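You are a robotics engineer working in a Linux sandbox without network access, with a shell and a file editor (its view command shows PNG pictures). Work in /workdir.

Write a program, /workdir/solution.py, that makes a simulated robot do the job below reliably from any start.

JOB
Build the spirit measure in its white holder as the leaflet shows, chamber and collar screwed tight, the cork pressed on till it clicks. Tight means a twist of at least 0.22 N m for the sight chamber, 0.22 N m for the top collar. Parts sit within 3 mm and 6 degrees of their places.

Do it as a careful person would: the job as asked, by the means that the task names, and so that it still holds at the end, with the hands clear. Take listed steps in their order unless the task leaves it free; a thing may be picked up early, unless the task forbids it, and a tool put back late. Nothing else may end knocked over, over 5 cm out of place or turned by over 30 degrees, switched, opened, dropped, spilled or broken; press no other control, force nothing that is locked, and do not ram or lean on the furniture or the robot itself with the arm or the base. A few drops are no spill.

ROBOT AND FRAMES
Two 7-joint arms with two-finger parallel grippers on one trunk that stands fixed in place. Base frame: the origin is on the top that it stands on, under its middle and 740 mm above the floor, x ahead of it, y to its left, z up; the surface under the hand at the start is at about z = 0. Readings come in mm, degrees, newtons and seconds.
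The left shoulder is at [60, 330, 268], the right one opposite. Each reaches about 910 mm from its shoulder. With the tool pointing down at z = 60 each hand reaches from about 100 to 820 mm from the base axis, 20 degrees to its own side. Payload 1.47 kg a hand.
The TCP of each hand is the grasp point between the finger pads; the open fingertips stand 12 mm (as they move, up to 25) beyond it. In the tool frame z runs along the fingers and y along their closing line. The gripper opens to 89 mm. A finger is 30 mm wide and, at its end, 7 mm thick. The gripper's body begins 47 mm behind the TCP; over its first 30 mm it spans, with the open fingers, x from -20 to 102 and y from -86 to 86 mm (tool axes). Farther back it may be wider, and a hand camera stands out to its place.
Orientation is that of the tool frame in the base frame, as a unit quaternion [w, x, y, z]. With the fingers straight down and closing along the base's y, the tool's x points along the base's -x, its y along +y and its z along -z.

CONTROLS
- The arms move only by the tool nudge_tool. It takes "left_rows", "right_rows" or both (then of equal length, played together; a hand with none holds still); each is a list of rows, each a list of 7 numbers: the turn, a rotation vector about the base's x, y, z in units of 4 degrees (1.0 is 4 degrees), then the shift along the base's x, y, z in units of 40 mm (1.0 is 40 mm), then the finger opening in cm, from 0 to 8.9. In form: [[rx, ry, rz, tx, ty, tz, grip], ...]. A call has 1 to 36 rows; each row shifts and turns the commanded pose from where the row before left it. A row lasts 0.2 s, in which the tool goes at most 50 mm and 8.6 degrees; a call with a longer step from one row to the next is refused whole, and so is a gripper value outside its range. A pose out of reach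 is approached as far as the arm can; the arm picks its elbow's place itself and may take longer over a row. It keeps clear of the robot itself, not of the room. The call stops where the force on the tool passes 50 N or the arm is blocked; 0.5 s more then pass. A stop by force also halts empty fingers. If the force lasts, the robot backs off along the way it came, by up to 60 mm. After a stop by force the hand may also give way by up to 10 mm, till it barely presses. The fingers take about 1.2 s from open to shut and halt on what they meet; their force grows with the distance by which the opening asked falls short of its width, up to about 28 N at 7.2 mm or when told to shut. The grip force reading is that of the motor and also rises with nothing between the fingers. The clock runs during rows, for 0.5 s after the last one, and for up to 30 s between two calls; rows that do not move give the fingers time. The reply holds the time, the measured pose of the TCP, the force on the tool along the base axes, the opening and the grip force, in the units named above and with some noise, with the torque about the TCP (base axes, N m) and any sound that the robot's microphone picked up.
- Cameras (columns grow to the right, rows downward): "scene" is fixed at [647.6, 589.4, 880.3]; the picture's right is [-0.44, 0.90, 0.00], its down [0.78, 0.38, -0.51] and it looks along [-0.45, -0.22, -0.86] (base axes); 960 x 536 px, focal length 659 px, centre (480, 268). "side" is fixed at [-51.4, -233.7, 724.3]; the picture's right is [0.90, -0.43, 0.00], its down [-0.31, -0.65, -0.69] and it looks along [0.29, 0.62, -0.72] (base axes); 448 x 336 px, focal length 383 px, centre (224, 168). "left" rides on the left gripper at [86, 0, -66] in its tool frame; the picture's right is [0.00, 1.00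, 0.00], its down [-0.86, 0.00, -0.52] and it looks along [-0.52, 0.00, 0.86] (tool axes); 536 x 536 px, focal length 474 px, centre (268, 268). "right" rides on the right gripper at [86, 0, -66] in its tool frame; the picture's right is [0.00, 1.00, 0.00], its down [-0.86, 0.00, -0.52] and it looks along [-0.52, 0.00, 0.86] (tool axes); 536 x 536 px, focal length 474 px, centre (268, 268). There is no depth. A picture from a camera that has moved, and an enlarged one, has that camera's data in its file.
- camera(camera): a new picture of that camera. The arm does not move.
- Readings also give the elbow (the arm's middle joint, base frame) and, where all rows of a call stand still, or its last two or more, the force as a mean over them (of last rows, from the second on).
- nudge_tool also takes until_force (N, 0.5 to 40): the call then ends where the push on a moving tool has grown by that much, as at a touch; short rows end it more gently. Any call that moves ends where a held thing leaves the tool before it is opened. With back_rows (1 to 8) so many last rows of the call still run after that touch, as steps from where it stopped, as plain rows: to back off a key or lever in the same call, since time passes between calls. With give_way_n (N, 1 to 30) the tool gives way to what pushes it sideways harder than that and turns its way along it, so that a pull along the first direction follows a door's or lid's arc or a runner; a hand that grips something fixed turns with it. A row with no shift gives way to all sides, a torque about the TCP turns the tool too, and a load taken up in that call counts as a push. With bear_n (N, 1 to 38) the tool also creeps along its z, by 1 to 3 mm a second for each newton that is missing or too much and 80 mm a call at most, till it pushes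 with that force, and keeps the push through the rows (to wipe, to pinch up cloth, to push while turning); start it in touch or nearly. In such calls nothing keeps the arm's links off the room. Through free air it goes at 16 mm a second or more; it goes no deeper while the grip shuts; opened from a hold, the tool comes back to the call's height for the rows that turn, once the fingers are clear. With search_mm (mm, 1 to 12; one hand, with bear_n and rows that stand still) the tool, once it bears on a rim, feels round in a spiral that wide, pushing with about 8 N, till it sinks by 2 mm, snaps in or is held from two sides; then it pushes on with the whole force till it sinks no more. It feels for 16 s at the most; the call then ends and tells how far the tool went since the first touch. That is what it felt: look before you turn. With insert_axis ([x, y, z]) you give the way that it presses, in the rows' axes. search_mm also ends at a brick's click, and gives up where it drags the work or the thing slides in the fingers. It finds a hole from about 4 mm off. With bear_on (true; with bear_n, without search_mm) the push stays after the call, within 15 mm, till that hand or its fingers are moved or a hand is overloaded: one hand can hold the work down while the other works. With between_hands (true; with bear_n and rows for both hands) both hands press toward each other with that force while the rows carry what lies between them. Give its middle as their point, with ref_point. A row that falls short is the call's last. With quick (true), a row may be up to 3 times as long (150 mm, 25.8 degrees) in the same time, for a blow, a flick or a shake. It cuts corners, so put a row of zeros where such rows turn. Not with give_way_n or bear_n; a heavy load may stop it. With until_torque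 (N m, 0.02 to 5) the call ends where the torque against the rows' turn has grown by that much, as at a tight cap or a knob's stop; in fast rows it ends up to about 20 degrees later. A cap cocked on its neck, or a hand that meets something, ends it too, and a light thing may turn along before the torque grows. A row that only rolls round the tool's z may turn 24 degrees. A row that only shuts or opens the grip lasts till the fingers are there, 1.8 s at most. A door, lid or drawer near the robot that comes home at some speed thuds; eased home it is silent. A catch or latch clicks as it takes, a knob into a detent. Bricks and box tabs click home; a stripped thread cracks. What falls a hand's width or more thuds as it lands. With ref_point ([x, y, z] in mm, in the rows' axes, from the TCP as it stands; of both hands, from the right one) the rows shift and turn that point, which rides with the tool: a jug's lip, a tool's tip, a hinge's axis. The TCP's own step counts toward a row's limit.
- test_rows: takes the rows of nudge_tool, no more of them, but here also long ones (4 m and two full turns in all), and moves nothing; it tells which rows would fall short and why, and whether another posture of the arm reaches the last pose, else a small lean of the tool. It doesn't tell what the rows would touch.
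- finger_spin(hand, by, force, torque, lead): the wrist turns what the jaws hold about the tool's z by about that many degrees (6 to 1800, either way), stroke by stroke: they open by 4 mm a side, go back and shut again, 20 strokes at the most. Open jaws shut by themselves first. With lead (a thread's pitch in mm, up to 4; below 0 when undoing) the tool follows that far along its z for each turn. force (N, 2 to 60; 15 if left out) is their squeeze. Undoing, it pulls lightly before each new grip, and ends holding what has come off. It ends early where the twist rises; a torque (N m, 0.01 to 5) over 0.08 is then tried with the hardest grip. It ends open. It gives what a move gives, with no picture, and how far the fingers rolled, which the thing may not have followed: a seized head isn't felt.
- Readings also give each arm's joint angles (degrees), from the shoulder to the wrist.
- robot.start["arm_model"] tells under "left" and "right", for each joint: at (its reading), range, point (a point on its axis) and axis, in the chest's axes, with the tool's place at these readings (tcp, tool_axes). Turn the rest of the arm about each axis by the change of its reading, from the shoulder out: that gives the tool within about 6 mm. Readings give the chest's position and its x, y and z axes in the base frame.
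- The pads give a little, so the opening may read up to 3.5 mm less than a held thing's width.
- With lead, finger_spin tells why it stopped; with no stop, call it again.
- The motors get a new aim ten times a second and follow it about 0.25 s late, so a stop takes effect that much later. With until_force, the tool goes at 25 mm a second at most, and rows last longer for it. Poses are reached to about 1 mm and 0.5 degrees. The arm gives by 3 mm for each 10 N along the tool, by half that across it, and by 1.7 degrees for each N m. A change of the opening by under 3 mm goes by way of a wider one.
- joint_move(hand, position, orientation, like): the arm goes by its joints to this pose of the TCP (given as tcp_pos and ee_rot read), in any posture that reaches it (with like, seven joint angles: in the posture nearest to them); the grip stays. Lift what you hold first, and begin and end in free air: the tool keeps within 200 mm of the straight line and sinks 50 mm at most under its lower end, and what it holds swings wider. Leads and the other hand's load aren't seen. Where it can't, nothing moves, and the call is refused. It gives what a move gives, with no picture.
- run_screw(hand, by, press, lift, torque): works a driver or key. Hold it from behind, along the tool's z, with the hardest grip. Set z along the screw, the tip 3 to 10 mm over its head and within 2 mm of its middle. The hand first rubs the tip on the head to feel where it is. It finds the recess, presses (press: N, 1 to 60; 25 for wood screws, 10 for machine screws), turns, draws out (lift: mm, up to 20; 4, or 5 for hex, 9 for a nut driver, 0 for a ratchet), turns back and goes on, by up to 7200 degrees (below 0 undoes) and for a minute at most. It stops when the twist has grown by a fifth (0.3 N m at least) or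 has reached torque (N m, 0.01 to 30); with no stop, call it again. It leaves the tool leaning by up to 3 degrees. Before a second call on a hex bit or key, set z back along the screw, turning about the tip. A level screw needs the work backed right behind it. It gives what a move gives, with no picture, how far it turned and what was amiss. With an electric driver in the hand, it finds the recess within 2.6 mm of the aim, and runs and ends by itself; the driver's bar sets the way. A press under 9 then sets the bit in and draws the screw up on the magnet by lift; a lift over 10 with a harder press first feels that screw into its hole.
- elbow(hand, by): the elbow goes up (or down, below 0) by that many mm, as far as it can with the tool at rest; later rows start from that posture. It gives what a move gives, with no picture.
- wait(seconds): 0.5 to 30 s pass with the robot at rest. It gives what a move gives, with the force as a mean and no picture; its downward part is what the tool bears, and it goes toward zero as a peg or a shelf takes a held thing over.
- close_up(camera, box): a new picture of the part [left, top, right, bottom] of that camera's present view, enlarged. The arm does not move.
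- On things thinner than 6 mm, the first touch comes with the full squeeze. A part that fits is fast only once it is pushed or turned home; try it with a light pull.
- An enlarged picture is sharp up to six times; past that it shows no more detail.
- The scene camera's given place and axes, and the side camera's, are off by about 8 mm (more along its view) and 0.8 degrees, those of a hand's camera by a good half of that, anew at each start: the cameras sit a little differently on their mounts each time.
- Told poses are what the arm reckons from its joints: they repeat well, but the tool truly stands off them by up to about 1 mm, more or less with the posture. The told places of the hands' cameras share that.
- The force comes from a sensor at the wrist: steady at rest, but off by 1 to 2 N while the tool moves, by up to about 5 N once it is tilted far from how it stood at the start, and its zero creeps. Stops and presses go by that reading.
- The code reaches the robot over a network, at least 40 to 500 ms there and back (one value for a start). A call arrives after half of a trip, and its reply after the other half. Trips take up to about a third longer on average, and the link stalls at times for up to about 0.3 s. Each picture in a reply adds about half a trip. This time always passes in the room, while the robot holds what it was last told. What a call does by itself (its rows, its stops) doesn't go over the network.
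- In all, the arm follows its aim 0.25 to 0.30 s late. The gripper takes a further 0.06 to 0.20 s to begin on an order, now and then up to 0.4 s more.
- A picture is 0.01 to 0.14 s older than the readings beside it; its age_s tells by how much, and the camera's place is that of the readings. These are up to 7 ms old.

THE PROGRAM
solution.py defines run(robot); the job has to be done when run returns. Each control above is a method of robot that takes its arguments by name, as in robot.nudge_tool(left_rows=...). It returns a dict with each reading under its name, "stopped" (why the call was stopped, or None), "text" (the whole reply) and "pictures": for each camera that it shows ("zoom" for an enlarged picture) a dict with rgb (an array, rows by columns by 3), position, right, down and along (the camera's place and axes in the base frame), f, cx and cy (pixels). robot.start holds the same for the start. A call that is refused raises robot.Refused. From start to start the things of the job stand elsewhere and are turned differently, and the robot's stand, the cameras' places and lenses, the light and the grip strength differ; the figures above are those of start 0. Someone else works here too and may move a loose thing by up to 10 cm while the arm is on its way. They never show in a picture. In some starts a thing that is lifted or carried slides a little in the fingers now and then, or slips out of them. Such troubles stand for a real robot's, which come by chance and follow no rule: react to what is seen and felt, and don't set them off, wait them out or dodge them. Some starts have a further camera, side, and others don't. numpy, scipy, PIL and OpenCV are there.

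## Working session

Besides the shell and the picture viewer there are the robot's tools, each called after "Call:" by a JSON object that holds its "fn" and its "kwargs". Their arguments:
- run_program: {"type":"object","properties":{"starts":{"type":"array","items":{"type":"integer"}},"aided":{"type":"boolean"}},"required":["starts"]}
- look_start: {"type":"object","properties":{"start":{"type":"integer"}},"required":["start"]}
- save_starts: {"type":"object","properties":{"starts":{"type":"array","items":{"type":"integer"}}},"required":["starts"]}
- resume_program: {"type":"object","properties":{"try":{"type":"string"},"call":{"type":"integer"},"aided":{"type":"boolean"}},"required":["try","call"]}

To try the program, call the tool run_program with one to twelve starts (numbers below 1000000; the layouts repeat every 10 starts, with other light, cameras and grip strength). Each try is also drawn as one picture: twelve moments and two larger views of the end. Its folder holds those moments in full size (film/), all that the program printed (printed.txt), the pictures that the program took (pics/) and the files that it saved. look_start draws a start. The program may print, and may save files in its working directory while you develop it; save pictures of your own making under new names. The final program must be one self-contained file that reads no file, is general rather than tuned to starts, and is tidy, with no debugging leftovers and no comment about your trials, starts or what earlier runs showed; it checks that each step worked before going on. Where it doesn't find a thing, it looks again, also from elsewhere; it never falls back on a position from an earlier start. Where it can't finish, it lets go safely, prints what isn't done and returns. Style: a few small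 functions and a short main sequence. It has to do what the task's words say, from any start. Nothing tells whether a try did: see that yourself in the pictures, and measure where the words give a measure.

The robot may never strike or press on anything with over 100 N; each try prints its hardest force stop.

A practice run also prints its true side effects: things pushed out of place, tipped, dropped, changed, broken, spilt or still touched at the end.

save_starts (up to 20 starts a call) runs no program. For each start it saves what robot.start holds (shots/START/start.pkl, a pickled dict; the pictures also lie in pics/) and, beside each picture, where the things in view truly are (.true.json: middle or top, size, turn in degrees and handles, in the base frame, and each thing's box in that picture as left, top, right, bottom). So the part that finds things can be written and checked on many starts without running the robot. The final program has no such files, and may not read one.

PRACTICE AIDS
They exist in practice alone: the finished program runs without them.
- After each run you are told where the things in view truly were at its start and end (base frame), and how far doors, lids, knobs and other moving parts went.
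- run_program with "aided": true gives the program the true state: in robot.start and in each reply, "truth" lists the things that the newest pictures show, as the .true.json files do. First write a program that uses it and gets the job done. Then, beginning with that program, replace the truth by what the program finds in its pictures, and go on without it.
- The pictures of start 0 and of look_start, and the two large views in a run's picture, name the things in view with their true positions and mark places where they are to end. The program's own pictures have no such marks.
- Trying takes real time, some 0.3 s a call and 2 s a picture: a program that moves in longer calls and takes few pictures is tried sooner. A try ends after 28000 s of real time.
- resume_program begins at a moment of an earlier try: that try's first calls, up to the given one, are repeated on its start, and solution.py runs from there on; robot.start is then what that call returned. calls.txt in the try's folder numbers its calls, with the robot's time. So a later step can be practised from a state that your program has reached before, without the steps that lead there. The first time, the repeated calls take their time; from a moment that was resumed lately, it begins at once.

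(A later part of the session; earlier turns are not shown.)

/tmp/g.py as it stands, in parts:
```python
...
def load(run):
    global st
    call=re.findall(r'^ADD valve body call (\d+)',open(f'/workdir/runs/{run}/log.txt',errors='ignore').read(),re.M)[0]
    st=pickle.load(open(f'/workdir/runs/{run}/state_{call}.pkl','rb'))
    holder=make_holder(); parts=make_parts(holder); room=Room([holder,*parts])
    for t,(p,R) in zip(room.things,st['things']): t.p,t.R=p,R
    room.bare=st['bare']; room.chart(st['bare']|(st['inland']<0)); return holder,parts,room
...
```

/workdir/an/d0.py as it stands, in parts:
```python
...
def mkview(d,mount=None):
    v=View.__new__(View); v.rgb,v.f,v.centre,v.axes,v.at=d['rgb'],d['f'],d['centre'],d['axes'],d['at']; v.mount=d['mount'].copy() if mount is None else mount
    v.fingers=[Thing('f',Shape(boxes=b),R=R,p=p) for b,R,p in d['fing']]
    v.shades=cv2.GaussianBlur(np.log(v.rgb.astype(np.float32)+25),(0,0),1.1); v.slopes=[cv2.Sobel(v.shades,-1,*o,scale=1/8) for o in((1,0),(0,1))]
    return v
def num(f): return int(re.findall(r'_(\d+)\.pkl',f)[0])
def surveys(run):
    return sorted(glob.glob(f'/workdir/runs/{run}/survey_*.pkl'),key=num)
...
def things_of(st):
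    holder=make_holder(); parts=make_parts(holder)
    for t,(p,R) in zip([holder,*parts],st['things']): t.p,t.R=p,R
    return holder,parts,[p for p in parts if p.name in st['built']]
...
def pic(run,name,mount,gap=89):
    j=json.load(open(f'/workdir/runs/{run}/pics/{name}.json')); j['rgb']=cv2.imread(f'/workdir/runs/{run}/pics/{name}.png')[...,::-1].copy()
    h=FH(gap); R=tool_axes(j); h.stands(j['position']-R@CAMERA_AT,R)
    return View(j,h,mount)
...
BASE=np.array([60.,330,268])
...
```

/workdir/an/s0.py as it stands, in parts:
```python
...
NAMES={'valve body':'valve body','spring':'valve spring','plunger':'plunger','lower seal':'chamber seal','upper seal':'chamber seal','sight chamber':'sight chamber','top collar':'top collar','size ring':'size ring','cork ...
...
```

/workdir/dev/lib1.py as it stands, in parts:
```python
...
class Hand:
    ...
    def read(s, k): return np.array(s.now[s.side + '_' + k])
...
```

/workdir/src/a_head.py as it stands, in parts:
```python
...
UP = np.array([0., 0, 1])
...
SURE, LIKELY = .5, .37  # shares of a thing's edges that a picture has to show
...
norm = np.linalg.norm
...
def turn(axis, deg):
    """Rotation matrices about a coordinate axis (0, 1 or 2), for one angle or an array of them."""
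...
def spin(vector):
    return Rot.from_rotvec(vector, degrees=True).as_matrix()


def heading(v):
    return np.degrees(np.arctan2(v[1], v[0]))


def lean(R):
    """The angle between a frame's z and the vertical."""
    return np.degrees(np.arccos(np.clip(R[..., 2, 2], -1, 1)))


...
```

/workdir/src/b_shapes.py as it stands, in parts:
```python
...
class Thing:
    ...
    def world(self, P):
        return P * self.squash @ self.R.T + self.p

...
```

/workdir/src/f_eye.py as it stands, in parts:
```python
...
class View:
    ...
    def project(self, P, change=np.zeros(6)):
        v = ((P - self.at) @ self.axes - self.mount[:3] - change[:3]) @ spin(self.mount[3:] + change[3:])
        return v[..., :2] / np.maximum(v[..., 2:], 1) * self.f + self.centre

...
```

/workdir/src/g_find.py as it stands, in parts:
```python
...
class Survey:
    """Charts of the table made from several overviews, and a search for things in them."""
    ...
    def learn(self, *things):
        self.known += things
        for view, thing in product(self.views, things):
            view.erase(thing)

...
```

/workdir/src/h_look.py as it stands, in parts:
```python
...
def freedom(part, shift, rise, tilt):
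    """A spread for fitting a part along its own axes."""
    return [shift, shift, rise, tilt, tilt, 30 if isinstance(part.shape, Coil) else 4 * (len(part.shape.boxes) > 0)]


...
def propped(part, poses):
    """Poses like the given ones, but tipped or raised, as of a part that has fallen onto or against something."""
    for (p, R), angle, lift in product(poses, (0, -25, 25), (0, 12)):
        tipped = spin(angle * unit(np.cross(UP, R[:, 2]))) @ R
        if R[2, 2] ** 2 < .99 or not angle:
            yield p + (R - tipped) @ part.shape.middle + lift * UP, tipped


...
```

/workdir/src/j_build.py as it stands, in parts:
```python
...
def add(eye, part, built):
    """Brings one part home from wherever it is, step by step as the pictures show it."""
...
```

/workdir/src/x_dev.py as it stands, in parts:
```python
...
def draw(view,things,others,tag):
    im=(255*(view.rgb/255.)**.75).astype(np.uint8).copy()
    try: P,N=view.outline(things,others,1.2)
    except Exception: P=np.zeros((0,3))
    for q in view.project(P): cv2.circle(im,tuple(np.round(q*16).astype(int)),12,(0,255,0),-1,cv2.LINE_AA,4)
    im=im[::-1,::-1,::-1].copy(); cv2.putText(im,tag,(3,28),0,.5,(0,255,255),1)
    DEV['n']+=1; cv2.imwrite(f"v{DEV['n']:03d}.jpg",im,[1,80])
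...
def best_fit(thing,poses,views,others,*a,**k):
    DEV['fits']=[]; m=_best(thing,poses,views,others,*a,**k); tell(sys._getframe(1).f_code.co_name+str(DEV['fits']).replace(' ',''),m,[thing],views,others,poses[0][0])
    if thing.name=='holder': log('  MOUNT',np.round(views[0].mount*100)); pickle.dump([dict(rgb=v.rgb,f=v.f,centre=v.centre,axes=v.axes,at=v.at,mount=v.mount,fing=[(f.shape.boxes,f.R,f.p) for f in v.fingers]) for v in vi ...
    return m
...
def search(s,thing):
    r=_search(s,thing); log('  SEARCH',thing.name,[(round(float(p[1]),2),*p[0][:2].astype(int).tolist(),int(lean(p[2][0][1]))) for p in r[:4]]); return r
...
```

```bash
cd /workdir && cat an/s0.py; for s in 257 250; do d=runs/068_start$s; grep -E "^LOCATE|SEARCH sight|SEARCH size|FIT inspect|close" $d/log.txt | sed -E 's/\[0\.[0-9.,]*\]//' | awk '/LOCATE/{print} /SEARCH/{print} /close/{c=c" "$1} /FIT/{print c, $0; c=""}' | tail -42 | grep -v "^ *SEARCH spring" | cut -c1-170 | tail -28; done
```

```text
import pickle,glob,sys,time
exec(''.join(open(f).read() for f in sorted(glob.glob('/workdir/src/[a-j]_*.py'))))
np.set_printoptions(precision=2,suppress=True,linewidth=200)
NAMES={'valve body':'valve body','spring':'valve spring','plunger':'plunger','lower seal':'chamber seal','upper seal':'chamber seal','sight chamber':'sight chamber','top collar':'top collar','size ring':'size ring','cork':'bottle cork'}
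class FH:
    def __init__(s,gap): s.gap=gap
    def stands(s,p,R): s.p,s.R=p,R
def load(s):
    D=pickle.load(open(f'/workdir/runs/018_start{s}/survey.pkl','rb')); mount=np.zeros(6)
    views=[View(d[0],FH(d[2]),mount) for d in D]; T={}
    for d in D:
        for t in d[1]: T[(t['name'],tuple(t['centre']))]=t
    return views,list(T.values())
   FIT inspect sight chamber v261 m=0.31 p=[299.2 582.1  26.6] d=[ 43.4  18.6 -10.6] lean=89.7 yaw=-100 ERR=[-3.4 -0.2 -2.3] tilt=90
   FIT inspect sight chamber v263 m=0.16 p=[284.8 494.5  37.2] d=[-0.3 -1.5 -0. ] lean=91.2 yaw=-101 ERR=[ -1.4 -22.    7.4] tilt=90
   FIT inspect sight chamber v265 m=0.17 p=[324.9 565.6  36.6] d=[ 61.1 -15.9   7.4] lean=91.2 yaw=-22 ERR=[ 1.2 27.8  6.8] tilt=90
LOCATE holder call 1021 t=2126 real=2531
  SEARCH size ring [(0.41, 382, 252, 0), (0.22, 296, 568, 19), (0.18, 304, 562, 19), (0.17, 292, 548, 19)]
   FIT inspect cork v273 m=0.71 p=[179.5 213.3   0.2] d=[-0.   0.1  0.2] lean=0.3 yaw=0 ERR=[-0.5  0.3  0.2] tilt=0
  SEARCH sight chamber [(0.59, 296, 566, 90), (0.5, 296, 546, 90), (0.5, 306, 556, 90), (0.49, 284, 530, 90)]
   FIT inspect sight chamber v275 m=0.20 p=[265.1 576.9  25.8] d=[-0.  -0.   6.6] lean=101.8 yaw=161 ERR=[  4.4  15.5 -10.2] tilt=90
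   FIT inspect sight chamber v277 m=0.26 p=[265.  569.9  37.2] d=[-0.2 -7.  11.4] lean=118.2 yaw=161 ERR=[ 1.8 11.8 -7.9] tilt=90
   FIT inspect sight chamber v279 m=0.17 p=[324.9 547.2  21.4] d=[59.7 -9.7  2.2] lean=90.8 yaw=4 ERR=[-1.  -5.3 -8. ] tilt=90
   FIT inspect sight chamber v281 m=0.19 p=[267.1 559.   37.2] d=[-57.8  11.8  15.8] lean=111.6 yaw=131 ERR=[ -4.1 -14.8  -4.3] tilt=90
   FIT inspect sight chamber v283 m=0.20 p=[275.4 568.7  38.6] d=[0.2 1.8 1.4] lean=91.8 yaw=160 ERR=[15.4  7.3  8.5] tilt=90
   FIT inspect sight chamber v285 m=0.25 p=[281.2 566.2  70.5] d=[ 5.8 -2.4 31.9] lean=121.6 yaw=161 ERR=[17.   8.3 23.7] tilt=90
   FIT inspect sight chamber v287 m=0.19 p=[275.4 494.   20.6] d=[ 3.6 -5.7  1.4] lean=88.7 yaw=73 ERR=[ -6.7 -23.5  -7.7] tilt=90
   FIT inspect sight chamber v289 m=0.28 p=[283.7 537.5  36.1] d=[-30.  -18.2  -1.1] lean=92.8 yaw=-103 ERR=[ 1.1 20.2  5.5] tilt=90
   FIT inspect sight chamber v291 m=0.18 p=[285.4 490.3  37.8] d=[-20.7  -7.3   0.6] lean=94.4 yaw=-108 ERR=[  0.9 -26.6   6.2] tilt=90
LOCATE holder call 1098 t=2309 real=2719
  SEARCH size ring [(0.38, 382, 252, 0), (0.09, 378, 232, 0), (-0.01, 416, 336, 19), (-0.01, 398, 240, 0)]
  SEARCH sight chamber [(0.31, 308, 562, 90), (0.29, 272, 572, 90), (0.26, 288, 560, 90), (0.25, 284, 530, 90)]
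   FIT inspect sight chamber v299 m=0.26 p=[290.4 537.1  43.2] d=[ 14.6 -30.4   6. ] lean=99.3 yaw=-102 ERR=[ 4.8 20.1  8.6] tilt=90
   FIT inspect sight chamber v301 m=0.36 p=[287.6 536.1  28.3] d=[ -2.8  -1.1 -14.9] lean=90.8 yaw=-102 ERR=[ 4.2 18.9 -1.2] tilt=90
   FIT inspect sight chamber v303 m=0.23 p=[296.9 583.8  28. ] d=[55.7  0.9 -1.2] lean=86.1 yaw=-125 ERR=[-14.    5.6   1.3] tilt=90
   FIT inspect sight chamber v305 m=0.25 p=[288.1 588.4  38.7] d=[-8.7  4.6 10.7] lean=82.2 yaw=-120 ERR=[-17.4   7.6  14.3] tilt=90
   FIT inspect sight chamber v307 m=0.26 p=[288.3 588.   37.5] d=[31.1 17.1  0.3] lean=86.9 yaw=-107 ERR=[-12.9   5.3  10.3] tilt=90
   FIT inspect sight chamber v309 m=0.27 p=[287.6 588.3  40.7] d=[-0.6  0.3  3.2] lean=86.9 yaw=-107 ERR=[-13.6   5.7  13.5] tilt=90
   FIT inspect sight chamber v311 m=0.19 p=[277.5 493.6  21. ] d=[ 0.4 -4.4  1.8] lean=90.1 yaw=-105 ERR=[ -6.8 -23.3  -8.1] tilt=90
   FIT inspect sight chamber v313 m=0.19 p=[ 225.9 -208.4   21.2] d=[-20.1 -32.4  21.2] lean=90.4 yaw=-121 ERR=[ -50.5 -728.2   -8.1] tilt=90
   FIT inspect sight chamber v315 m=0.20 p=[293.4 524.1  84.6] d=[-1.2 28.7 47.4] lean=175.5 yaw=180 ERR=[ -0.7 -27.6  21.7] tilt=90
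   FIT inspect size ring v230 m=0.21 p=[361.2 352.   -0.1] d=[-0.8 -2.  -0.1] lean=2.9 yaw=0 ERR=[ -6.9   1.3 -16.6] tilt=90
   FIT inspect size ring v232 m=0.27 p=[361.5 352.8   5.6] d=[0.3 0.8 5.7] lean=23.8 yaw=-150 ERR=[ -8.7   2.  -11.3] tilt=90
   FIT inspect size ring v234 m=0.16 p=[363.1 334.4   6.4] d=[-0.1 -1.  -1. ] lean=21.9 yaw=30 ERR=[ -3.  -15.9 -10.5] tilt=90
   FIT inspect size ring v236 m=0.17 p=[363.1 335.    7.3] d=[-0.   0.6  0.9] lean=29.0 yaw=31 ERR=[ -2.5 -14.9  -9.9] tilt=90
   FIT inspect size ring v238 m=0.14 p=[362.6 372.6   9.7] d=[12.6  2.6  9.7] lean=24.6 yaw=-60 ERR=[-3.9 19.9 -7.3] tilt=90
   FIT inspect size ring v240 m=0.15 p=[345.6 367.2  11.1] d=[-17.   -5.5   1.4] lean=4.0 yaw=-0 ERR=[-22.8  16.2  -5.5] tilt=90
   FIT inspect size ring v242 m=0.11 p=[374.8 368.9   7.2] d=[ 0.8 -1.1  7.2] lean=20.2 yaw=120 ERR=[ 5.5 19.2 -9.7] tilt=90
   FIT inspect size ring v244 m=0.18 p=[346.4 361.1  28.6] d=[-1.2  0.7  3.2] lean=26.3 yaw=-165 ERR=[-23.9   9.6  11.5] tilt=90
LOCATE holder call 957 t=2145 real=2522
  SEARCH size ring [(0.46, 366, 348, 19), (0.23, 368, 368, 19), (0.11, 348, 366, 19), (0.03, 272, 370, 19)]
   FIT inspect size ring v248 m=0.21 p=[360.9 347.    6.3] d=[-6.6 -0.2 -1.1] lean=29.6 yaw=-0 ERR=[ -4.5  -3.4 -10.9] tilt=90
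   FIT inspect size ring v250 m=0.28 p=[368.5 349.6  15.8] d=[7.6 2.6 9.4] lean=37.4 yaw=151 ERR=[-2.7 -0.2 -1.9] tilt=90
   FIT inspect size ring v252 m=0.16 p=[374.3 369.1   8.3] d=[5.1 2.2 0.9] lean=26.3 yaw=-90 ERR=[ 5.8 15.7 -8.8] tilt=90
   FIT inspect size ring v254 m=0.18 p=[365.4 372.9  23.4] d=[-8.9  3.8 15.1] lean=42.2 yaw=-165 ERR=[-6.2 21.   5.4] tilt=90
   FIT inspect size ring v256 m=0.18 p=[349.2 366.7   5.5] d=[-0.3 -0.1 -1.9] lean=26.7 yaw=-150 ERR=[-20.9  14.5 -11.6] tilt=90
   FIT inspect size ring v258 m=0.20 p=[348.5 367.8  12.2] d=[-0.7  1.1  6.7] lean=48.8 yaw=-150 ERR=[-23.3  15.1  -6.2] tilt=90
   FIT inspect size ring v260 m=0.16 p=[280.9 368.7  27.4] d=[ 7.8 -0.1  2. ] lean=25.8 yaw=135 ERR=[-88.6  19.6  10.4] tilt=90
   FIT inspect size ring v262 m=0.11 p=[366.2 327.    5.1] d=[-0.6  0.4 -2.2] lean=16.6 yaw=120 ERR=[ -2.8 -22.8 -11.6] tilt=90
LOCATE holder call 1014 t=2274 real=2655
  SEARCH size ring [(0.47, 368, 352, 19), (0.23, 366, 332, 19), (0.21, 356, 368, 19), (0.07, 346, 362, 0)]
   FIT inspect size ring v266 m=0.20 p=[363.1 346.2   4.5] d=[-3.2 -5.8 -2.9] lean=20.5 yaw=90 ERR=[ -4.5  -3.  -12.4] tilt=90
   FIT inspect size ring v268 m=0.27 p=[362.1 349.7  17.9] d=[-1.   3.5 13.4] lean=54.8 yaw=-2 ERR=[-1.6 -0.  -0.9] tilt=90
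   FIT inspect size ring v270 m=0.15 p=[350.6 333.    6.4] d=[-14.6  -0.5  -1. ] lean=20.2 yaw=0 ERR=[-15.5 -18.2 -10.4] tilt=90
   FIT inspect size ring v272 m=0.18 p=[353.4 336.5   3.1] d=[ 2.8  3.5 -3.3] lean=25.7 yaw=-120 ERR=[-16.3 -16.2 -13.9] tilt=90
   FIT inspect size ring v274 m=0.18 p=[353.9 367.2   9.8] d=[-3.7 -0.8  2.4] lean=24.2 yaw=0 ERR=[-11.8  16.1  -7.2] tilt=90
   FIT inspect size ring v276 m=0.24 p=[357.3 368.2  23.8] d=[ 3.4  1.  13.9] lean=59.0 yaw=179 ERR=[-15.4  17.2   4.6] tilt=90
   FIT inspect size ring v278 m=0.14 p=[342.1 366.3  27.5] d=[-3.9  4.3  9.5] lean=20.2 yaw=-60 ERR=[-24.6  13.9  10.6] tilt=90
   FIT inspect size ring v280 m=0.15 p=[347.  340.2   4.4] d=[ 0.4 -2.7 -3. ] lean=18.0 yaw=-30 ERR=[-19.5 -11.6 -12.4] tilt=90
```

```bash
cd /workdir && cat src/i_grip.py; cat tools/mkres.sh; cat src/y_resume.py
```

```text
# ---------------------------------------------------------------- taking and putting

PITCHES = 0, 10, 20, 30, 44, 75, 90, 103, 116, 130, -10, -20, -30, -44, -58, -75, -90, -103, -116, -130


def grasp(part, R):
    """The pose for gripping a part with the tool axes R, as far down on it as its hold and its support allow."""
    hold, axis = part.hold, part.R[:, 2]
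    z, slope = tip(hold.width), R[:, 0] @ unit(UP + axis * part.standing)
    corners = np.array([[11, 0, z - 4], [-11, 0, z - 4]]) @ R.T
    p = part.p - R @ [9 * hold.edge * np.clip(-3 * slope, -1, 1), hold.aside, z - 10]
    start = hold.low if part.standing else max(0, (hold.low + hold.high) / 2 - 20) + hold.slide
    p = p + axis * (hold.width / 2 if hold.ends else start + 5.5 - ((p + corners - part.p) @ axis).min())
    return p + UP * max(0, max(part.floor + min(hold.low, 0) + 5.5, 4.3) - (p + corners)[:, 2].min()), R


def grips(part):
    """Tool axes that can take a part, with the angles at which they meet its axis."""
    if part.hold.ends:
        return [(tool(heading(part.R[:, 2]) + yaw, pitch), 90) for yaw, pitch in product((90, 270), range(-60, 61, 15))]
    yaws = heading(part.R[:, 2]) * (lean(part.R) > 1) + np.arange(0, 360, 15)
    pitches = [pitch for pitch in PITCHES if abs(pitch) >= 20 or not part.hold.aside]
    ways = [(upright(part).T @ tool(yaw, pitch), pitch) for yaw, pitch in product(yaws, pitches)]
    return [(R, pitch) for R, pitch in ways if abs(R[2, 1]) < .2 and lean(R) > 118]


def check_grip(eye, part, view=None):
    """Measures how the part sits in the fingers."""
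    hand, view = eye.hand, view or eye.close(part.middle, part.shape.size + 16)
    if part.fixing == 'rubber' and not part.hold.aside:
        axis = part.R[:, 2]
        across = unit(np.cross(hand.R[:, 1], axis))
        part.R, part.squash[1] = np.c_[across, np.cross(axis, across), axis], hand.gap / 38.9
    elif hand.gap < hand.grip + 1:
        raise Trouble(f'the {part.name} is not in the fingers')
    pose, tried = (part.p, part.R), []
    for spread in ([1.2, .4, 1.5, .5, 3, 0], [4, .5, 6, 1, 14, 0]):
        part.p, part.R = pose
        fit([part], [view], spread, axes=hand.R)
        tried.append((fit([part], [view], freedom(part, .3, .3, .5), axes=part.R), part.p, part.R))
        if tried[0][0] > SURE:
            break
    match, part.p, part.R = max(tried, key=lambda entry: entry[0])
    if match < LIKELY:
        part.p, part.R = pose
        raise Trouble(f'the {part.name} is not seen in the fingers')


def over(part, p, R):
    """The pose on the way into a grasp from which the camera takes a last look."""
    return p + retreat(R) / retreat(R)[2] * (part.top + 28 - p[2]), R


def holds_for(part):
    """The holds that suit a part as it is, then makeshift ones that only fetch it; each snag puts the first last."""
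    holds, height = [hold for hold in part.holds if hold.low > -2 or part.floor > STUB - 4], part.shape.height
    if height > 20 and part.standing:
        holds.append(replace(holds[0], low=max(0, holds[0].low - 15), edge=-1))
    elif height > 20 and lean(part.R) < 135:
        holds += [replace(holds[0], slide=slide) for slide in (12, -12)]
        holds += [replace(holds[0], width=height, edge=edge, ends=True) for edge in (1, -1)]
    return np.roll(holds, -part.snags)


def approach(eye, part, margin):
    """Chooses a hold and goes over the part; gives the tool's axes and their angle to the part's, if there is a way."""
    hand = eye.hand
    for hold in holds_for(part):
        part.hold = hold
        hand.jaws(hold.opening)
        ways = grips(part)
        poses = [grasp(part, R) for R, _ in ways]
        costs = eye.blocked(part, [over(part, *pose) for pose in poses])
        pitches = np.abs([pitch for _, pitch in ways])
        costs += pitches / (3 if hold.squeeze < 2 else 10) + 9 * (pitches > 30) + 9 * (pitches > 60)
        if not part.base.base:
            Q = part.base.R @ part.R.T
            costs += [hand.arm.effort(part.base.p + Q @ (p - part.p) + 20 * UP, Q @ R) for p, R in poses]
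        with suppress(NoWay):
            return ways[hand.go(poses, costs, 85, part, margin)]


def pick(eye, part, R):
    """Takes a last look at a part from over it, and grips and lifts it with the tool axes R."""
    hand = eye.hand
    hand.glide(*over(part, *grasp(part, R)), 5, until_force=5)
    view = eye.close(part.middle, part.shape.size + 18)
    if fit([part], [view], [1.5, 1.5, .4, 0, 0, 2], hand.room.known(part)) < LIKELY:
        raise Trouble(f'the {part.name} is no longer where it was')
    p, _ = grasp(part, R)
    hand.glide(over(part, p, R)[0] - 4 * retreat(R), R)
    if not hand.glide(p, R, 3, until_force=4) and norm(hand.p - p) > 3:
        part.snags += 1
        raise Trouble(f'something is in the way of the fingers at the {part.name}')
    hand.jaws(part.hold.width - part.hold.squeeze)
    off = (part.world(UP * part.shape.height / 2) - hand.p) @ R[:, 1]
    part.p, part.snags, hand.held = part.p + R[:, 1] * (part.hold.aside - off), 0, part
    hand.glide(hand.aim[0] + UP * (14 if part.floor < 30 else 60), pace=4)
    rise(hand, 70 if part.floor < 45 else 20)
    check_grip(eye, part)


def take(eye, part, built):
    """Takes up a part or, if it is hemmed in, a loose neighbour; tells whether the part can be built in as held.

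    As a last resort the fingers feel their way in where the chart promises no room.
    """
    def distance(thing):
        return norm(thing.middle - part.middle)
    near = [thing for thing in eye.hand.room.known(*built) if thing.base and distance(thing) < 130]
    for thing, margin in [*product(sorted(near, key=distance), [1]), (part, -9)]:
        way = approach(eye, thing, margin)
        if way:
            ready = thing is part and part.standing and abs(way[1]) <= 30 and part.hold.edge > 0
            pick(eye, thing, way[0])
            return ready
    raise Trouble(f'the {part.name} cannot be reached')


def onto(hand, foot, yaw=0):
    """The tool pose that has the held part upright with its foot there, turned by yaw."""
    Q = turn(2, yaw) @ upright(hand.held)
    return foot + Q @ (hand.p - hand.held.p), Q @ hand.R


def lower(hand, z, force=4):
    """Lowers the held part till it is down at the height z or meets something."""
    for slack, pace in ((14, 4), (0, 1)):
        drop = hand.held.floor - z - slack
        if drop > 1 and not hand.glide(hand.aim[0] - UP * drop, pace=pace, until_force=force):
            break


def rise(hand, by=75):
    hand.glide(hand.aim[0] + retreat(hand.R) * by, pace=15)


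def release(hand):
    """Opens the fingers and draws them off the part."""
    part, hand.held = hand.held, None
    part.squash[1] = 1
    hand.jaws(part.hold.opening)
    rise(hand)


def free_spot(hand):
    """A bare place on the table: with room around it, easy to reach, and away from the edge where the robot stands."""
    taken = np.any([~hand.room.bare] + [footprint(thing, 4) for thing in hand.room.known(hand.held)], 0)
    reach = norm(CELLS - hand.arm.shoulder * [1, 1, 0], axis=2)
    faults = [80 - distance_to(taken), np.abs(reach - 310) - 60, 220 - norm(CELLS, axis=2), .3 * (140 - CELLS[..., 0])]
    cost = np.maximum(faults, 0).sum(0) + norm(CELLS - hand.held.p, axis=2) / 40
    return CELLS[np.unravel_index(cost.argmin(), cost.shape)]


def resting(hand, spot, Q):
    """The tool pose that has the held part, turned by Q, resting with its middle over the spot."""
    part = hand.held
    lowest = ((part.world(part.shape.rims) - hand.p) @ Q[2]).min()
    return spot - np.r_[Q[:2] @ (part.middle - hand.p), lowest], Q @ hand.R


def set_down(eye):
    """Puts the held part on a free spot: upright if the grip allows, else lying so that the next grip will."""
    hand, part, spot = eye.hand, eye.hand.held, free_spot(eye.hand)
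    yaws, Q, costs = np.arange(0, 360, 15), upright(part), 0
    standing = lean(Q @ hand.R) > 116 and part.hold.slide >= 0
    if not standing:
        laid = turn(1, 90) @ turn(2, np.array([90, 270]) - heading(Q @ hand.R[:, 1])) @ Q
        Q = turn(2, -heading(part.R[:, 2])) if part.hold.ends else max(laid, key=lambda Q: lean(Q @ hand.R))
        later = [(spot + turn(2, yaw) @ [16, 0, 28], tool(yaw, -46)) for yaw in yaws]
        costs = 12 * short(hand.clearance(later, part), 14) + [hand.arm.effort(*pose) for pose in later]
    hand.go([resting(hand, spot, turn(2, yaw) @ Q) for yaw in yaws], costs, 50, part)
    with suppress(Trouble):
        check_grip(eye, part)
    hand.glide(*resting(hand, spot + UP * 24, upright(part) if standing else np.eye(3)), pace=8, until_force=3)
    lower(hand, -10, 3)
    release(hand)
    part.p = part.p - UP * part.floor


#!/bin/bash
# mkres.sh run call nparts : resume build that adds the next nparts parts (with locate after a setback)
cat > /workdir/ex/res.py <<F
def experiment(robot):
    robot,eye,holder,parts,built=restore(robot,'/workdir/runs/$1/state_$2.pkl'); goal=len(built)+$3
    for k in range(${4:-3}):
        try:
            if k or ${5:-0}: eye.hand.whim=k; locate(eye,holder,parts,built)
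            for part in (part for part in parts if part not in built):
                if part.p is None: raise Trouble(f'the {part.name} was not found')
                add(eye,part,built); built.append(part)
                if len(built)>=goal: return
        except Trouble as why:
            print('Setback:',why); let_go(eye)
F
/workdir/tools/mk.sh src/y_resume.py ex/res.py

def restore(robot,path):
    st=pickle.load(open(path,'rb')); robot=Spy(robot); robot.start={**robot.start,**st['start']}
    holder=make_holder(); parts=make_parts(holder); room=Room([holder,*parts])
    for t,(p,R) in zip(room.things,st['things']): t.p,t.R=p,R
    for t,l in zip(room.things,st.get('loose',[])): t.loose=l
    room.inland=np.float64(st['inland']); room.bare=st['bare']; room.beside=np.float64(st.get('beside',room.inland*0-999))
    hand=Hand(robot,'left',room); hand.grip=st['grip']; hand.aim=st['aim']; eye=Eye(hand); eye.mount[:]=st['mount']
    return robot,eye,holder,parts,parts[:st['built']] if isinstance(st['built'],int) else [p for p in parts if p.name in st['built']]
def truth(eye,name):
    r=eye.hand.robot.camera(camera='left'); log('  TRUTH',[(np.round(x['centre'],1).tolist(),x.get('tilt')) for x in r.get('truth',[]) if x['name']==name])
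def run(robot):
    try: experiment(robot)
    except Exception: log(traceback.format_exc())
    log(f"END t={DEV['t']:.0f} real={time.time()-_T0:.0f} calls={DEV['calls']}")
```

```bash
cd /workdir && d=runs/068_start257; grep -n -E "v(257|259|261|275|299|301) " $d/log.txt | sed -E 's/\[0\.[0-9.,]*\]//' | cut -c1-150; n=$(grep -n " v299 " $d/log.txt | cut -d: -f1); sed -n "$((n-7)),$((n))p" $d/log.txt | cut -c1-120; ls $d/pics | sort -n | tail -30 | grep png | tr '\n' ' '; ls $d/*.pkl | tr '\n' ' '; d=runs/068_start250; n=$(grep -n " v266 " $d/log.txt | cut -d: -f1); sed -n "$((n-7)),$((n))p" $d/log.txt | cut -c1-120; ls $d/*.pkl | xargs -n1 basename | tr '\n' ' '; grep -n -E "^(LOCATE|ADD)" $d/log.txt | tail -12
```

```text
1010:  FIT inspect sight chamber v257 m=0.16 p=[294.3 563.9  23.4] d=[19.2 65.8  4.2] lean=97.3 yaw=74 ERR=[ -6.4 -18.7 -10. ] tilt=90
1011:  FIT inspect sight chamber v259 m=0.19 p=[296.  566.5  29.1] d=[1.7 2.6 5.8] lean=93.1 yaw=74 ERR=[ -5.3 -16.2  -1.7] tilt=90
1014:  FIT inspect sight chamber v261 m=0.31 p=[299.2 582.1  26.6] d=[ 43.4  18.6 -10.6] lean=89.7 yaw=-100 ERR=[-3.4 -0.2 -2.3] tilt=90
1068:  FIT inspect sight chamber v275 m=0.20 p=[265.1 576.9  25.8] d=[-0.  -0.   6.6] lean=101.8 yaw=161 ERR=[  4.4  15.5 -10.2] tilt=90
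1132:  FIT inspect sight chamber v299 m=0.26 p=[290.4 537.1  43.2] d=[ 14.6 -30.4   6. ] lean=99.3 yaw=-102 ERR=[ 4.8 20.1  8.6] tilt=90
1133:  FIT inspect sight chamber v301 m=0.36 p=[287.6 536.1  28.3] d=[ -2.8  -1.1 -14.9] lean=90.8 yaw=-102 ERR=[ 4.2 18.9 -1.2] tilt=90
  SEARCH size ring [(0.38, 382, 252, 0), (0.09, 378, 232, 0), (-0.01, 416, 336, 19), (-0.01, 398, 240, 0)]
  SEARCH cork [(0.42, 180, 214, 0), (0.26, 336, 534, 0), (0.21, 230, 538, 95), (0.21, 248, 618, 95)]
  SEARCH top collar [(0.47, 414, 336, 0), (0.25, 198, -262, 112), (0.2, 370, -260, 0), (0.18, 224, -260, 90)]
  SEARCH sight chamber [(0.31, 308, 562, 90), (0.29, 272, 572, 90), (0.26, 288, 560, 90), (0.25, 284, 530, 90)]
    #1133 2386s joint  p=[248.4 595.7 227.8] lean=0 yaw=-30 gap=88.8 g=0.1 F=[-0.2  0.   0.8] q=[-56 -28   1 144   1  65
    #1135 2389s joint  p=[311.6 585.5 230.3] lean=0 yaw=-105 gap=88.8 g=0.0 F=[-0.4  0.4  0.7] q=[-46 -21   1 138   0  6
    #1136 2391s joint  p=[376.2 561.4 227.7] lean=0 yaw=180 gap=88.8 g=0.2 F=[-0.1  0.5  1.1] q=[-36 -15   0 132   0  62
  FIT inspect[0.19,0.19,0.25,0.16,0.2,0.26] sight chamber v299 m=0.26 p=[290.4 537.1  43.2] d=[ 14.6 -30.4   6. ] lean=9
1190_left.png 1194_zoom.png 1197_zoom.png 1199_zoom.png 1202_zoom.png 1205_zoom.png 1209_zoom.png 1212_zoom.png 1215_zoom.png 1217_zoom.png 1220_zoom.png 1224_zoom.png 1227_zoom.png 1230_zoom.png 1233_zoom.png runs/068_start257/cal.pkl runs/068_start257/state_1021.pkl runs/068_start257/state_108.pkl runs/068_start257/state_1098.pkl runs/068_start257/state_170.pkl runs/068_start257/state_2.pkl runs/068_start257/state_219.pkl runs/068_start257/state_235.pkl runs/068_start257/state_282.pkl runs/068_start257/state_357.pkl runs/068_start257/state_376.pkl runs/068_start257/state_419.pkl runs/068_start257/state_487.pkl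 runs/068_start257/state_505.pkl runs/068_start257/state_548.pkl runs/068_start257/state_600.pkl runs/068_start257/state_619.pkl runs/068_start257/state_699.pkl runs/068_start257/state_768.pkl runs/068_start257/state_835.pkl runs/068_start257/state_84.pkl runs/068_start257/state_897.pkl runs/068_start257/state_964.pkl runs/068_start257/survey_1052.pkl runs/068_start257/survey_1125.pkl runs/068_start257/survey_203.pkl runs/068_start257/survey_268.pkl runs/068_start257/survey_34.pkl runs/068_start257/survey_408.pkl runs/068_start257/survey_537.pkl runs/068_start257/survey_651.pkl runs/068_start257/survey_725.pkl runs/068_start257/survey_799.pkl runs/068_start257/survey_860.pkl runs/068_start257/survey_928.pkl runs/068_start257/survey_990.pkl     #1039 2316s joint  p=[264.8 167.1 327.6] lean=14 yaw=108 gap=88.3 g=0.1 F=[-1.   0.4 -0.8] q=[ 35 -39  -6 134   9  9
    #1040 2318s joint  p=[345.9 374.6 289.9] lean=0 yaw=-150 gap=88.3 g=0.1 F=[-0.8  0.4 -0.8] q=[ -5 -38  -3 140  -2  7
    #1042 2321s joint  p=[281.3 391.6 289.5] lean=0 yaw=-60 gap=88.3 g=0.1 F=[-0.9  0.2 -0.6] q=[-13 -51  -2 147  -1  84
  FIT seen_on_measure[0.28,0.27,0.13,0.15,0.13,0.15,0.13,0.2,0.12,0.15,0.15,0.14,0.13,0.14,0.11,0.1,0.13,0.09,0.27] size
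  SEARCH size ring [(0.47, 368, 352, 19), (0.23, 366, 332, 19), (0.21, 356, 368, 19), (0.07, 346, 362, 0)]
    #1044 2331s joint  p=[334.4 411.2 203. ] lean=0 yaw=-60 gap=88.3 g=0.0 F=[-0.7  0.2 -0.6] q=[-14 -36  -2 153  -2  63
    #1046 2334s joint  p=[427.8 385.7 203.1] lean=0 yaw=-150 gap=88.3 g=0.0 F=[-0.6  0.4 -0.6] q=[ -8 -17   0 139   0  5
  FIT inspect[0.18,0.17,0.18,0.17,0.19,0.2] size ring v266 m=0.20 p=[363.1 346.2   4.5] d=[-3.2 -5.8 -2.9] lean=20.5 yaw
cal.pkl state_1014.pkl state_107.pkl state_145.pkl state_169.pkl state_193.pkl state_212.pkl state_256.pkl state_3.pkl state_325.pkl state_351.pkl state_379.pkl state_397.pkl state_439.pkl state_492.pkl state_511.pkl state_556.pkl state_587.pkl state_605.pkl state_673.pkl state_729.pkl state_792.pkl state_850.pkl state_907.pkl state_957.pkl survey_1038.pkl survey_130.pkl survey_245.pkl survey_34.pkl survey_430.pkl survey_545.pkl survey_638.pkl survey_697.pkl survey_761.pkl survey_817.pkl survey_882.pkl survey_931.pkl survey_989.pkl 514:ADD top collar call 492 t=1036 real=1228
536:LOCATE holder call 511 t=1064 real=1248
576:ADD top collar call 556 t=1156 real=1343
611:ADD size ring call 587 t=1294 real=1492
632:LOCATE holder call 605 t=1319 real=1521
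689:LOCATE holder call 673 t=1470 real=1730
739:LOCATE holder call 729 t=1610 real=1904
793:LOCATE holder call 792 t=1760 real=2103
842:LOCATE holder call 850 t=1906 real=2271
889:LOCATE holder call 907 t=2030 real=2399
930:LOCATE holder call 957 t=2145 real=2522
979:LOCATE holder call 1014 t=2274 real=2655
```

```bash
cd /workdir && ls runs/068_start257/pics | sort -n | grep png | sed -n '/^11[0-9][0-9]/p' | tr '\n' ' '; echo; grep -n -E "close_up" runs/068_start257/calls.txt | tail -16 | cut -c1-100; grep -i "sight chamber" runs/068_start257/*.txt | grep -v log.txt | tail -3 | cut -c1-300; ls runs/068_start257 | grep -v -E "^v[0-9]|state|survey|chart"; python3 - <<'E'
import cv2,numpy as np
ims=[cv2.resize(cv2.imread(f'/workdir/runs/068_start257/v{n}.jpg'),(420,420)) for n in (261,262,301,302)]
cv2.imwrite('/tmp/a.png',np.hstack(ims))
E
```

```text
1100_left.png 1102_left.png 1105_left.png 1108_left.png 1112_left.png 1115_left.png 1118_zoom.png 1122_zoom.png 1125_zoom.png 1127_zoom.png 1131_zoom.png 1134_zoom.png 1137_zoom.png 1140_zoom.png 1143_zoom.png 1146_zoom.png 1148_zoom.png 1151_zoom.png 1154_zoom.png 1157_zoom.png 1160_zoom.png 1163_zoom.png 1167_left.png 1169_left.png 1171_left.png 1173_left.png 1175_left.png 1178_left.png 1180_left.png 1182_left.png 1184_left.png 1186_left.png 1190_left.png 1194_zoom.png 1197_zoom.png 1199_zoom.png 
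1093:1093 2304.1 s close_up
1096:1096 2308.8 s close_up
1127:1127 2354.1 s close_up
1130:1130 2358.9 s close_up
1132:1132 2386.2 s close_up
1135:1135 2390.9 s close_up
1138:1138 2410.2 s close_up
1141:1141 2414.9 s close_up
1144:1144 2434.5 s close_up
1147:1147 2439.1 s close_up
1149:1149 2456.9 s close_up
1152:1152 2461.6 s close_up
1156:1156 2471.1 s close_up
1159:1159 2477.9 s close_up
1162:1162 2486.2 s close_up
1165:1165 2491.8 s close_up
runs/068_start257/printed.txt:Setback: the sight chamber was not found
runs/068_start257/printed.txt:Setback: the sight chamber was not found
runs/068_start257/printed.txt:Not done: sight chamber, upper seal, top collar, size ring, cork
cal.pkl
calls.txt
film
film.png
log.txt
pics
printed.txt
solution.py
```

View /tmp/a.png

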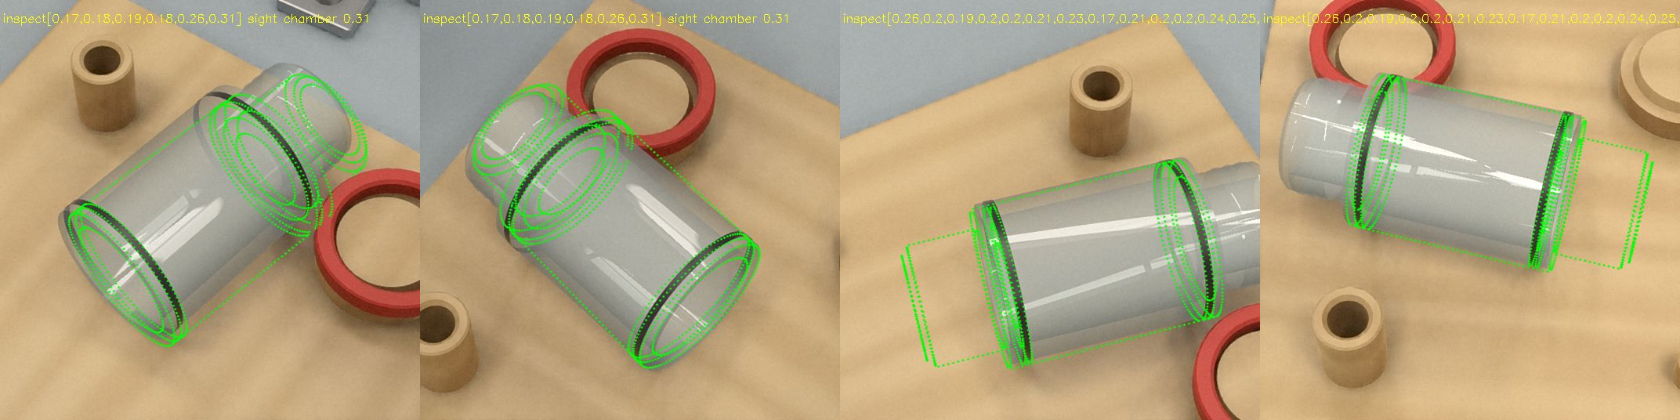

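```bash
cd /workdir && cat > an/hop.py <<'E'
exec(open('/workdir/an/d0.py').read())
from multiprocessing import Pool
def setup(run,call,name,first):
    st=pickle.load(open(f'/workdir/runs/{run}/state_{call}.pkl','rb')); holder,parts,built=things_of(st)
    S=[pickle.load(open(f,'rb')) for f in surveys(run)]; k=[i for i,f in enumerate(surveys(run)) if num(f)>call][0]
    cur=[mkview(d) for d in S[k]['views']]
    pairs=[]
    for v in cur:
        old=next(d for s in S[:k+1] for d in s['views'] if norm(d['at']-v.at)<6 and np.abs(d['axes']-v.axes).max()<.03)
        pairs.append((v,mkview(old).shades))
    sv=Survey(pairs,BASE); part=next(p for p in parts if p.name==name)
    sv.learn(holder,*built)
    for p in sorted(parts,key=lambda part: -abs(part.tint[1]) - part.shape.size / 1000):
        if p is part: break
        if p not in built and p.p is not None: sv.learn(p)
    truth=[t for t in S[k]['truth'] if t['name']==NAMES[name]]
    return st,sv,part,truth
def zooms(run,a,b): return [n for n in sorted(int(f.split('/')[-1].split('_')[0]) for f in glob.glob(f'/workdir/runs/{run}/pics/*_zoom.png')) if a<n<b]
E
cat > an/hop1.py <<'E'
exec(open('/workdir/an/hop.py').read())
run='068_start257'
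def shaken(part,n=16):
    rng=np.random.default_rng(0); R0,m=part.R,part.middle
    for k in range(n):
        R=spin(rng.normal(size=3)*6)@R0@turn(0,180*(k%2))
        yield m+rng.normal(size=3)*4-R@part.shape.middle,R
def job(a):
    call,nxt,rank=a
    st,sv,part,truth=setup(run,call,'sight chamber',0); places=[p for _,_,p in sv.search(part)[:6]]
    Z=zooms(run,call,nxt); poses=places[rank]; part.p,part.R=poses[0]; mid=part.middle
    V=[pic(run,f'{n:03d}_zoom',st['mount'].copy()) for n in Z]
    d=[norm(v.project(mid)-np.array(v.rgb.shape[:2])/2) for v in V]
    i=int(np.argmin(np.add(d[:-1],d[1:]))); views=V[i:i+2]; out=[]; t=time.time()
    def rep(m): c=part.world((part.shape.rims.max(0)+part.shape.rims.min(0))/2); out.append(f"{m:.2f} e={norm(c-truth[-1]['centre']):.0f}")
    m=best_fit(part,poses,views,sv.known,freedom(part,3,3,5)); rep(m)
    if m<SURE: m=best_fit(part,[(part.p,part.R),*propped(part,poses)],views,sv.known,freedom(part,4,4,9)); rep(m)
    for r in range(3):
        if m<SURE: m=best_fit(part,[(part.p,part.R),*list(shaken(part))],views,sv.known,freedom(part,4,4,9)); rep(m)
    return a,Z[i],np.round(d[i]+d[i+1]),out,round(time.time()-t)
with Pool(8) as P:
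    for r in P.imap(job,[(c,n,r) for c,n in((964,1021),(1021,1098),(1098,1170),(897,964)) for r in range(2)]): print(r,flush=True)
E
nproc; OMP_NUM_THREADS=1 timeout 400 python3 an/hop1.py
```

```text
2
((964, 1021, 0), 1007, np.float64(22.0), ['0.40 e=20', '0.40 e=20', '0.40 e=20', '0.41 e=20', '0.41 e=20'], 150)
((964, 1021, 1), 1018, np.float64(112.0), ['0.20 e=28', '0.23 e=8', '0.25 e=3', '0.26 e=2', '0.25 e=2'], 152)
((1021, 1098, 0), 1081, np.float64(84.0), ['0.20 e=18', '0.24 e=18', '0.24 e=18', '0.24 e=10', '0.24 e=12'], 151)
((1021, 1098, 1), 1073, np.float64(117.0), ['0.18 e=13', '0.27 e=21', '0.27 e=21', '0.27 e=21', '0.27 e=21'], 151)
((1098, 1170, 0), 1143, np.float64(62.0), ['0.26 e=23', '0.36 e=20', '0.36 e=20', '0.36 e=20', '0.36 e=20'], 144)
((1098, 1170, 1), 1154, np.float64(122.0), ['0.23 e=16', '0.25 e=22', '0.25 e=24', '0.25 e=24', '0.26 e=24'], 151)
((897, 964, 0), 940, np.float64(104.0), ['0.21 e=15', '0.24 e=8', '0.24 e=8', '0.24 e=14', '0.26 e=19'], 151)
((897, 964, 1), 927, np.float64(66.0), ['0.19 e=15', '0.24 e=25', '0.25 e=22', '0.25 e=24', '0.25 e=26'], 152)
```

```bash
cd /workdir && cat > an/hop2.py <<'E'
exec(open('/workdir/an/hop.py').read())
run='068_start257'
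st=pickle.load(open(f'/workdir/runs/{run}/state_1098.pkl','rb')); holder,parts,built=things_of(st); part=parts[4]
S=pickle.load(open(f'/workdir/runs/{run}/survey_1125.pkl','rb')); tr=[t for t in S['truth'] if t['name']=='sight chamber'][-1]; print(tr)
ims=[]
for pair in ((1007,1010),(1131,1134),(1143,1146)):
    views=[pic(run,f'{n:03d}_zoom',st['mount'].copy()) for n in pair]; res=[]
    for yaw in (-125,-115,-105,55,65,75):
        part.R=turn(2,yaw)@turn(1,90); part.p=np.array(tr['centre'])-part.R@[0,0,34]
        m=best_fit(part,[(part.p,part.R)],views,[],freedom(part,3,3,5)); res.append((m,part.p,part.R))
        print(pair,yaw,round(m,2),part.world(UP*34)-tr['centre'],round(heading(part.R[:,2])),round(lean(part.R)))
    m,part.p,part.R=max(res,key=lambda e:e[0]); ims+=[cv2.resize(draw(v,[part],(),f'{m:.2f}'),(400,400)) for v in views]
cv2.imwrite('/tmp/a.png',np.vstack([np.hstack(ims[:3]),np.hstack(ims[3:])]))
E
OMP_NUM_THREADS=1 timeout 400 python3 an/hop2.py
```

```text
{'name': 'sight chamber', 'centre': [292.0, 550.0, 29.0], 'size': [38.0, 38.0, 68.0], 'yaw': -15.0, 'tilt': 90, 'foot_top_z': [6.0, 52.0]}
Traceback (most recent call last):
  File "/workdir/an/hop2.py", line 7, in <module>
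    views=[pic(run,f'{n:03d}_zoom',st['mount'].copy()) for n in pair]; res=[]
           ~~~^^^^^^^^^^^^^^^^^^^^^^^^^^^^^^^^^^^^^^^^
  File "<string>", line 20, in pic
FileNotFoundError: [Errno 2] No such file or directory: '/workdir/runs/068_start257/pics/1010_zoom.json'
```

View /tmp/a.png

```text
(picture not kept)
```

```bash
cd /workdir && ls runs/068_start257/pics | sort -n | grep zoom.png | sed -n '/^10[0-2][0-9]/p' | tr '\n' ' '; sed -i 's/((1007,1010),(1131,1134),(1143,1146))/((1007,zooms(run,1007,1030)[0]),(1131,1134),(1143,1146))/; s#an/hop.py#an/hop.py#' an/hop2.py; OMP_NUM_THREADS=1 timeout 400 python3 an/hop2.py
```

```text
1000_zoom.png 1003_zoom.png 1005_zoom.png 1007_zoom.png 1009_zoom.png 1011_zoom.png 1013_zoom.png 1016_zoom.png 1018_zoom.png 1020_zoom.png 1022_zoom.png 1024_zoom.png 1026_zoom.png {'name': 'sight chamber', 'centre': [292.0, 550.0, 29.0], 'size': [38.0, 38.0, 68.0], 'yaw': -15.0, 'tilt': 90, 'foot_top_z': [6.0, 52.0]}
(1007, 1009) -125 0.25 [2.15 0.82 1.44] -113 90
(1007, 1009) -115 0.57 [-0.97  1.04 -0.87] -105 90
(1007, 1009) -105 0.57 [-0.97  1.05 -0.85] -105 90
(1007, 1009) 55 0.18 [0.42 3.69 0.21] 57 93
(1007, 1009) 65 0.23 [-2.23  3.8  -0.28] 66 83
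(1007, 1009) 75 0.23 [-0.11  2.6  -1.19] 77 82
(1131, 1134) -125 0.23 [-0.27 -0.62 -1.5 ] -115 89
(1131, 1134) -115 0.54 [-0.88  0.98 -0.47] -105 90
(1131, 1134) -105 0.54 [-0.9   1.   -0.45] -105 90
(1131, 1134) 55 0.15 [ 0.38  1.11 -1.01] 62 90
(1131, 1134) 65 0.2 [ 0.6   1.29 -1.98] 72 94
(1131, 1134) 75 0.2 [-1.17  0.3  -0.79] 75 90
(1143, 1146) -125 0.22 [-1.39  0.51 -3.81] -118 93
(1143, 1146) -115 0.55 [-0.82  1.32 -0.31] -105 90
(1143, 1146) -105 0.55 [-0.81  1.32 -0.3 ] -105 90
(1143, 1146) 55 0.15 [-0.88  2.69  0.93] 58 90
(1143, 1146) 65 0.21 [-1.54  2.53  1.43] 74 93
(1143, 1146) 75 0.22 [-0.74  2.32  0.35] 75 93
```

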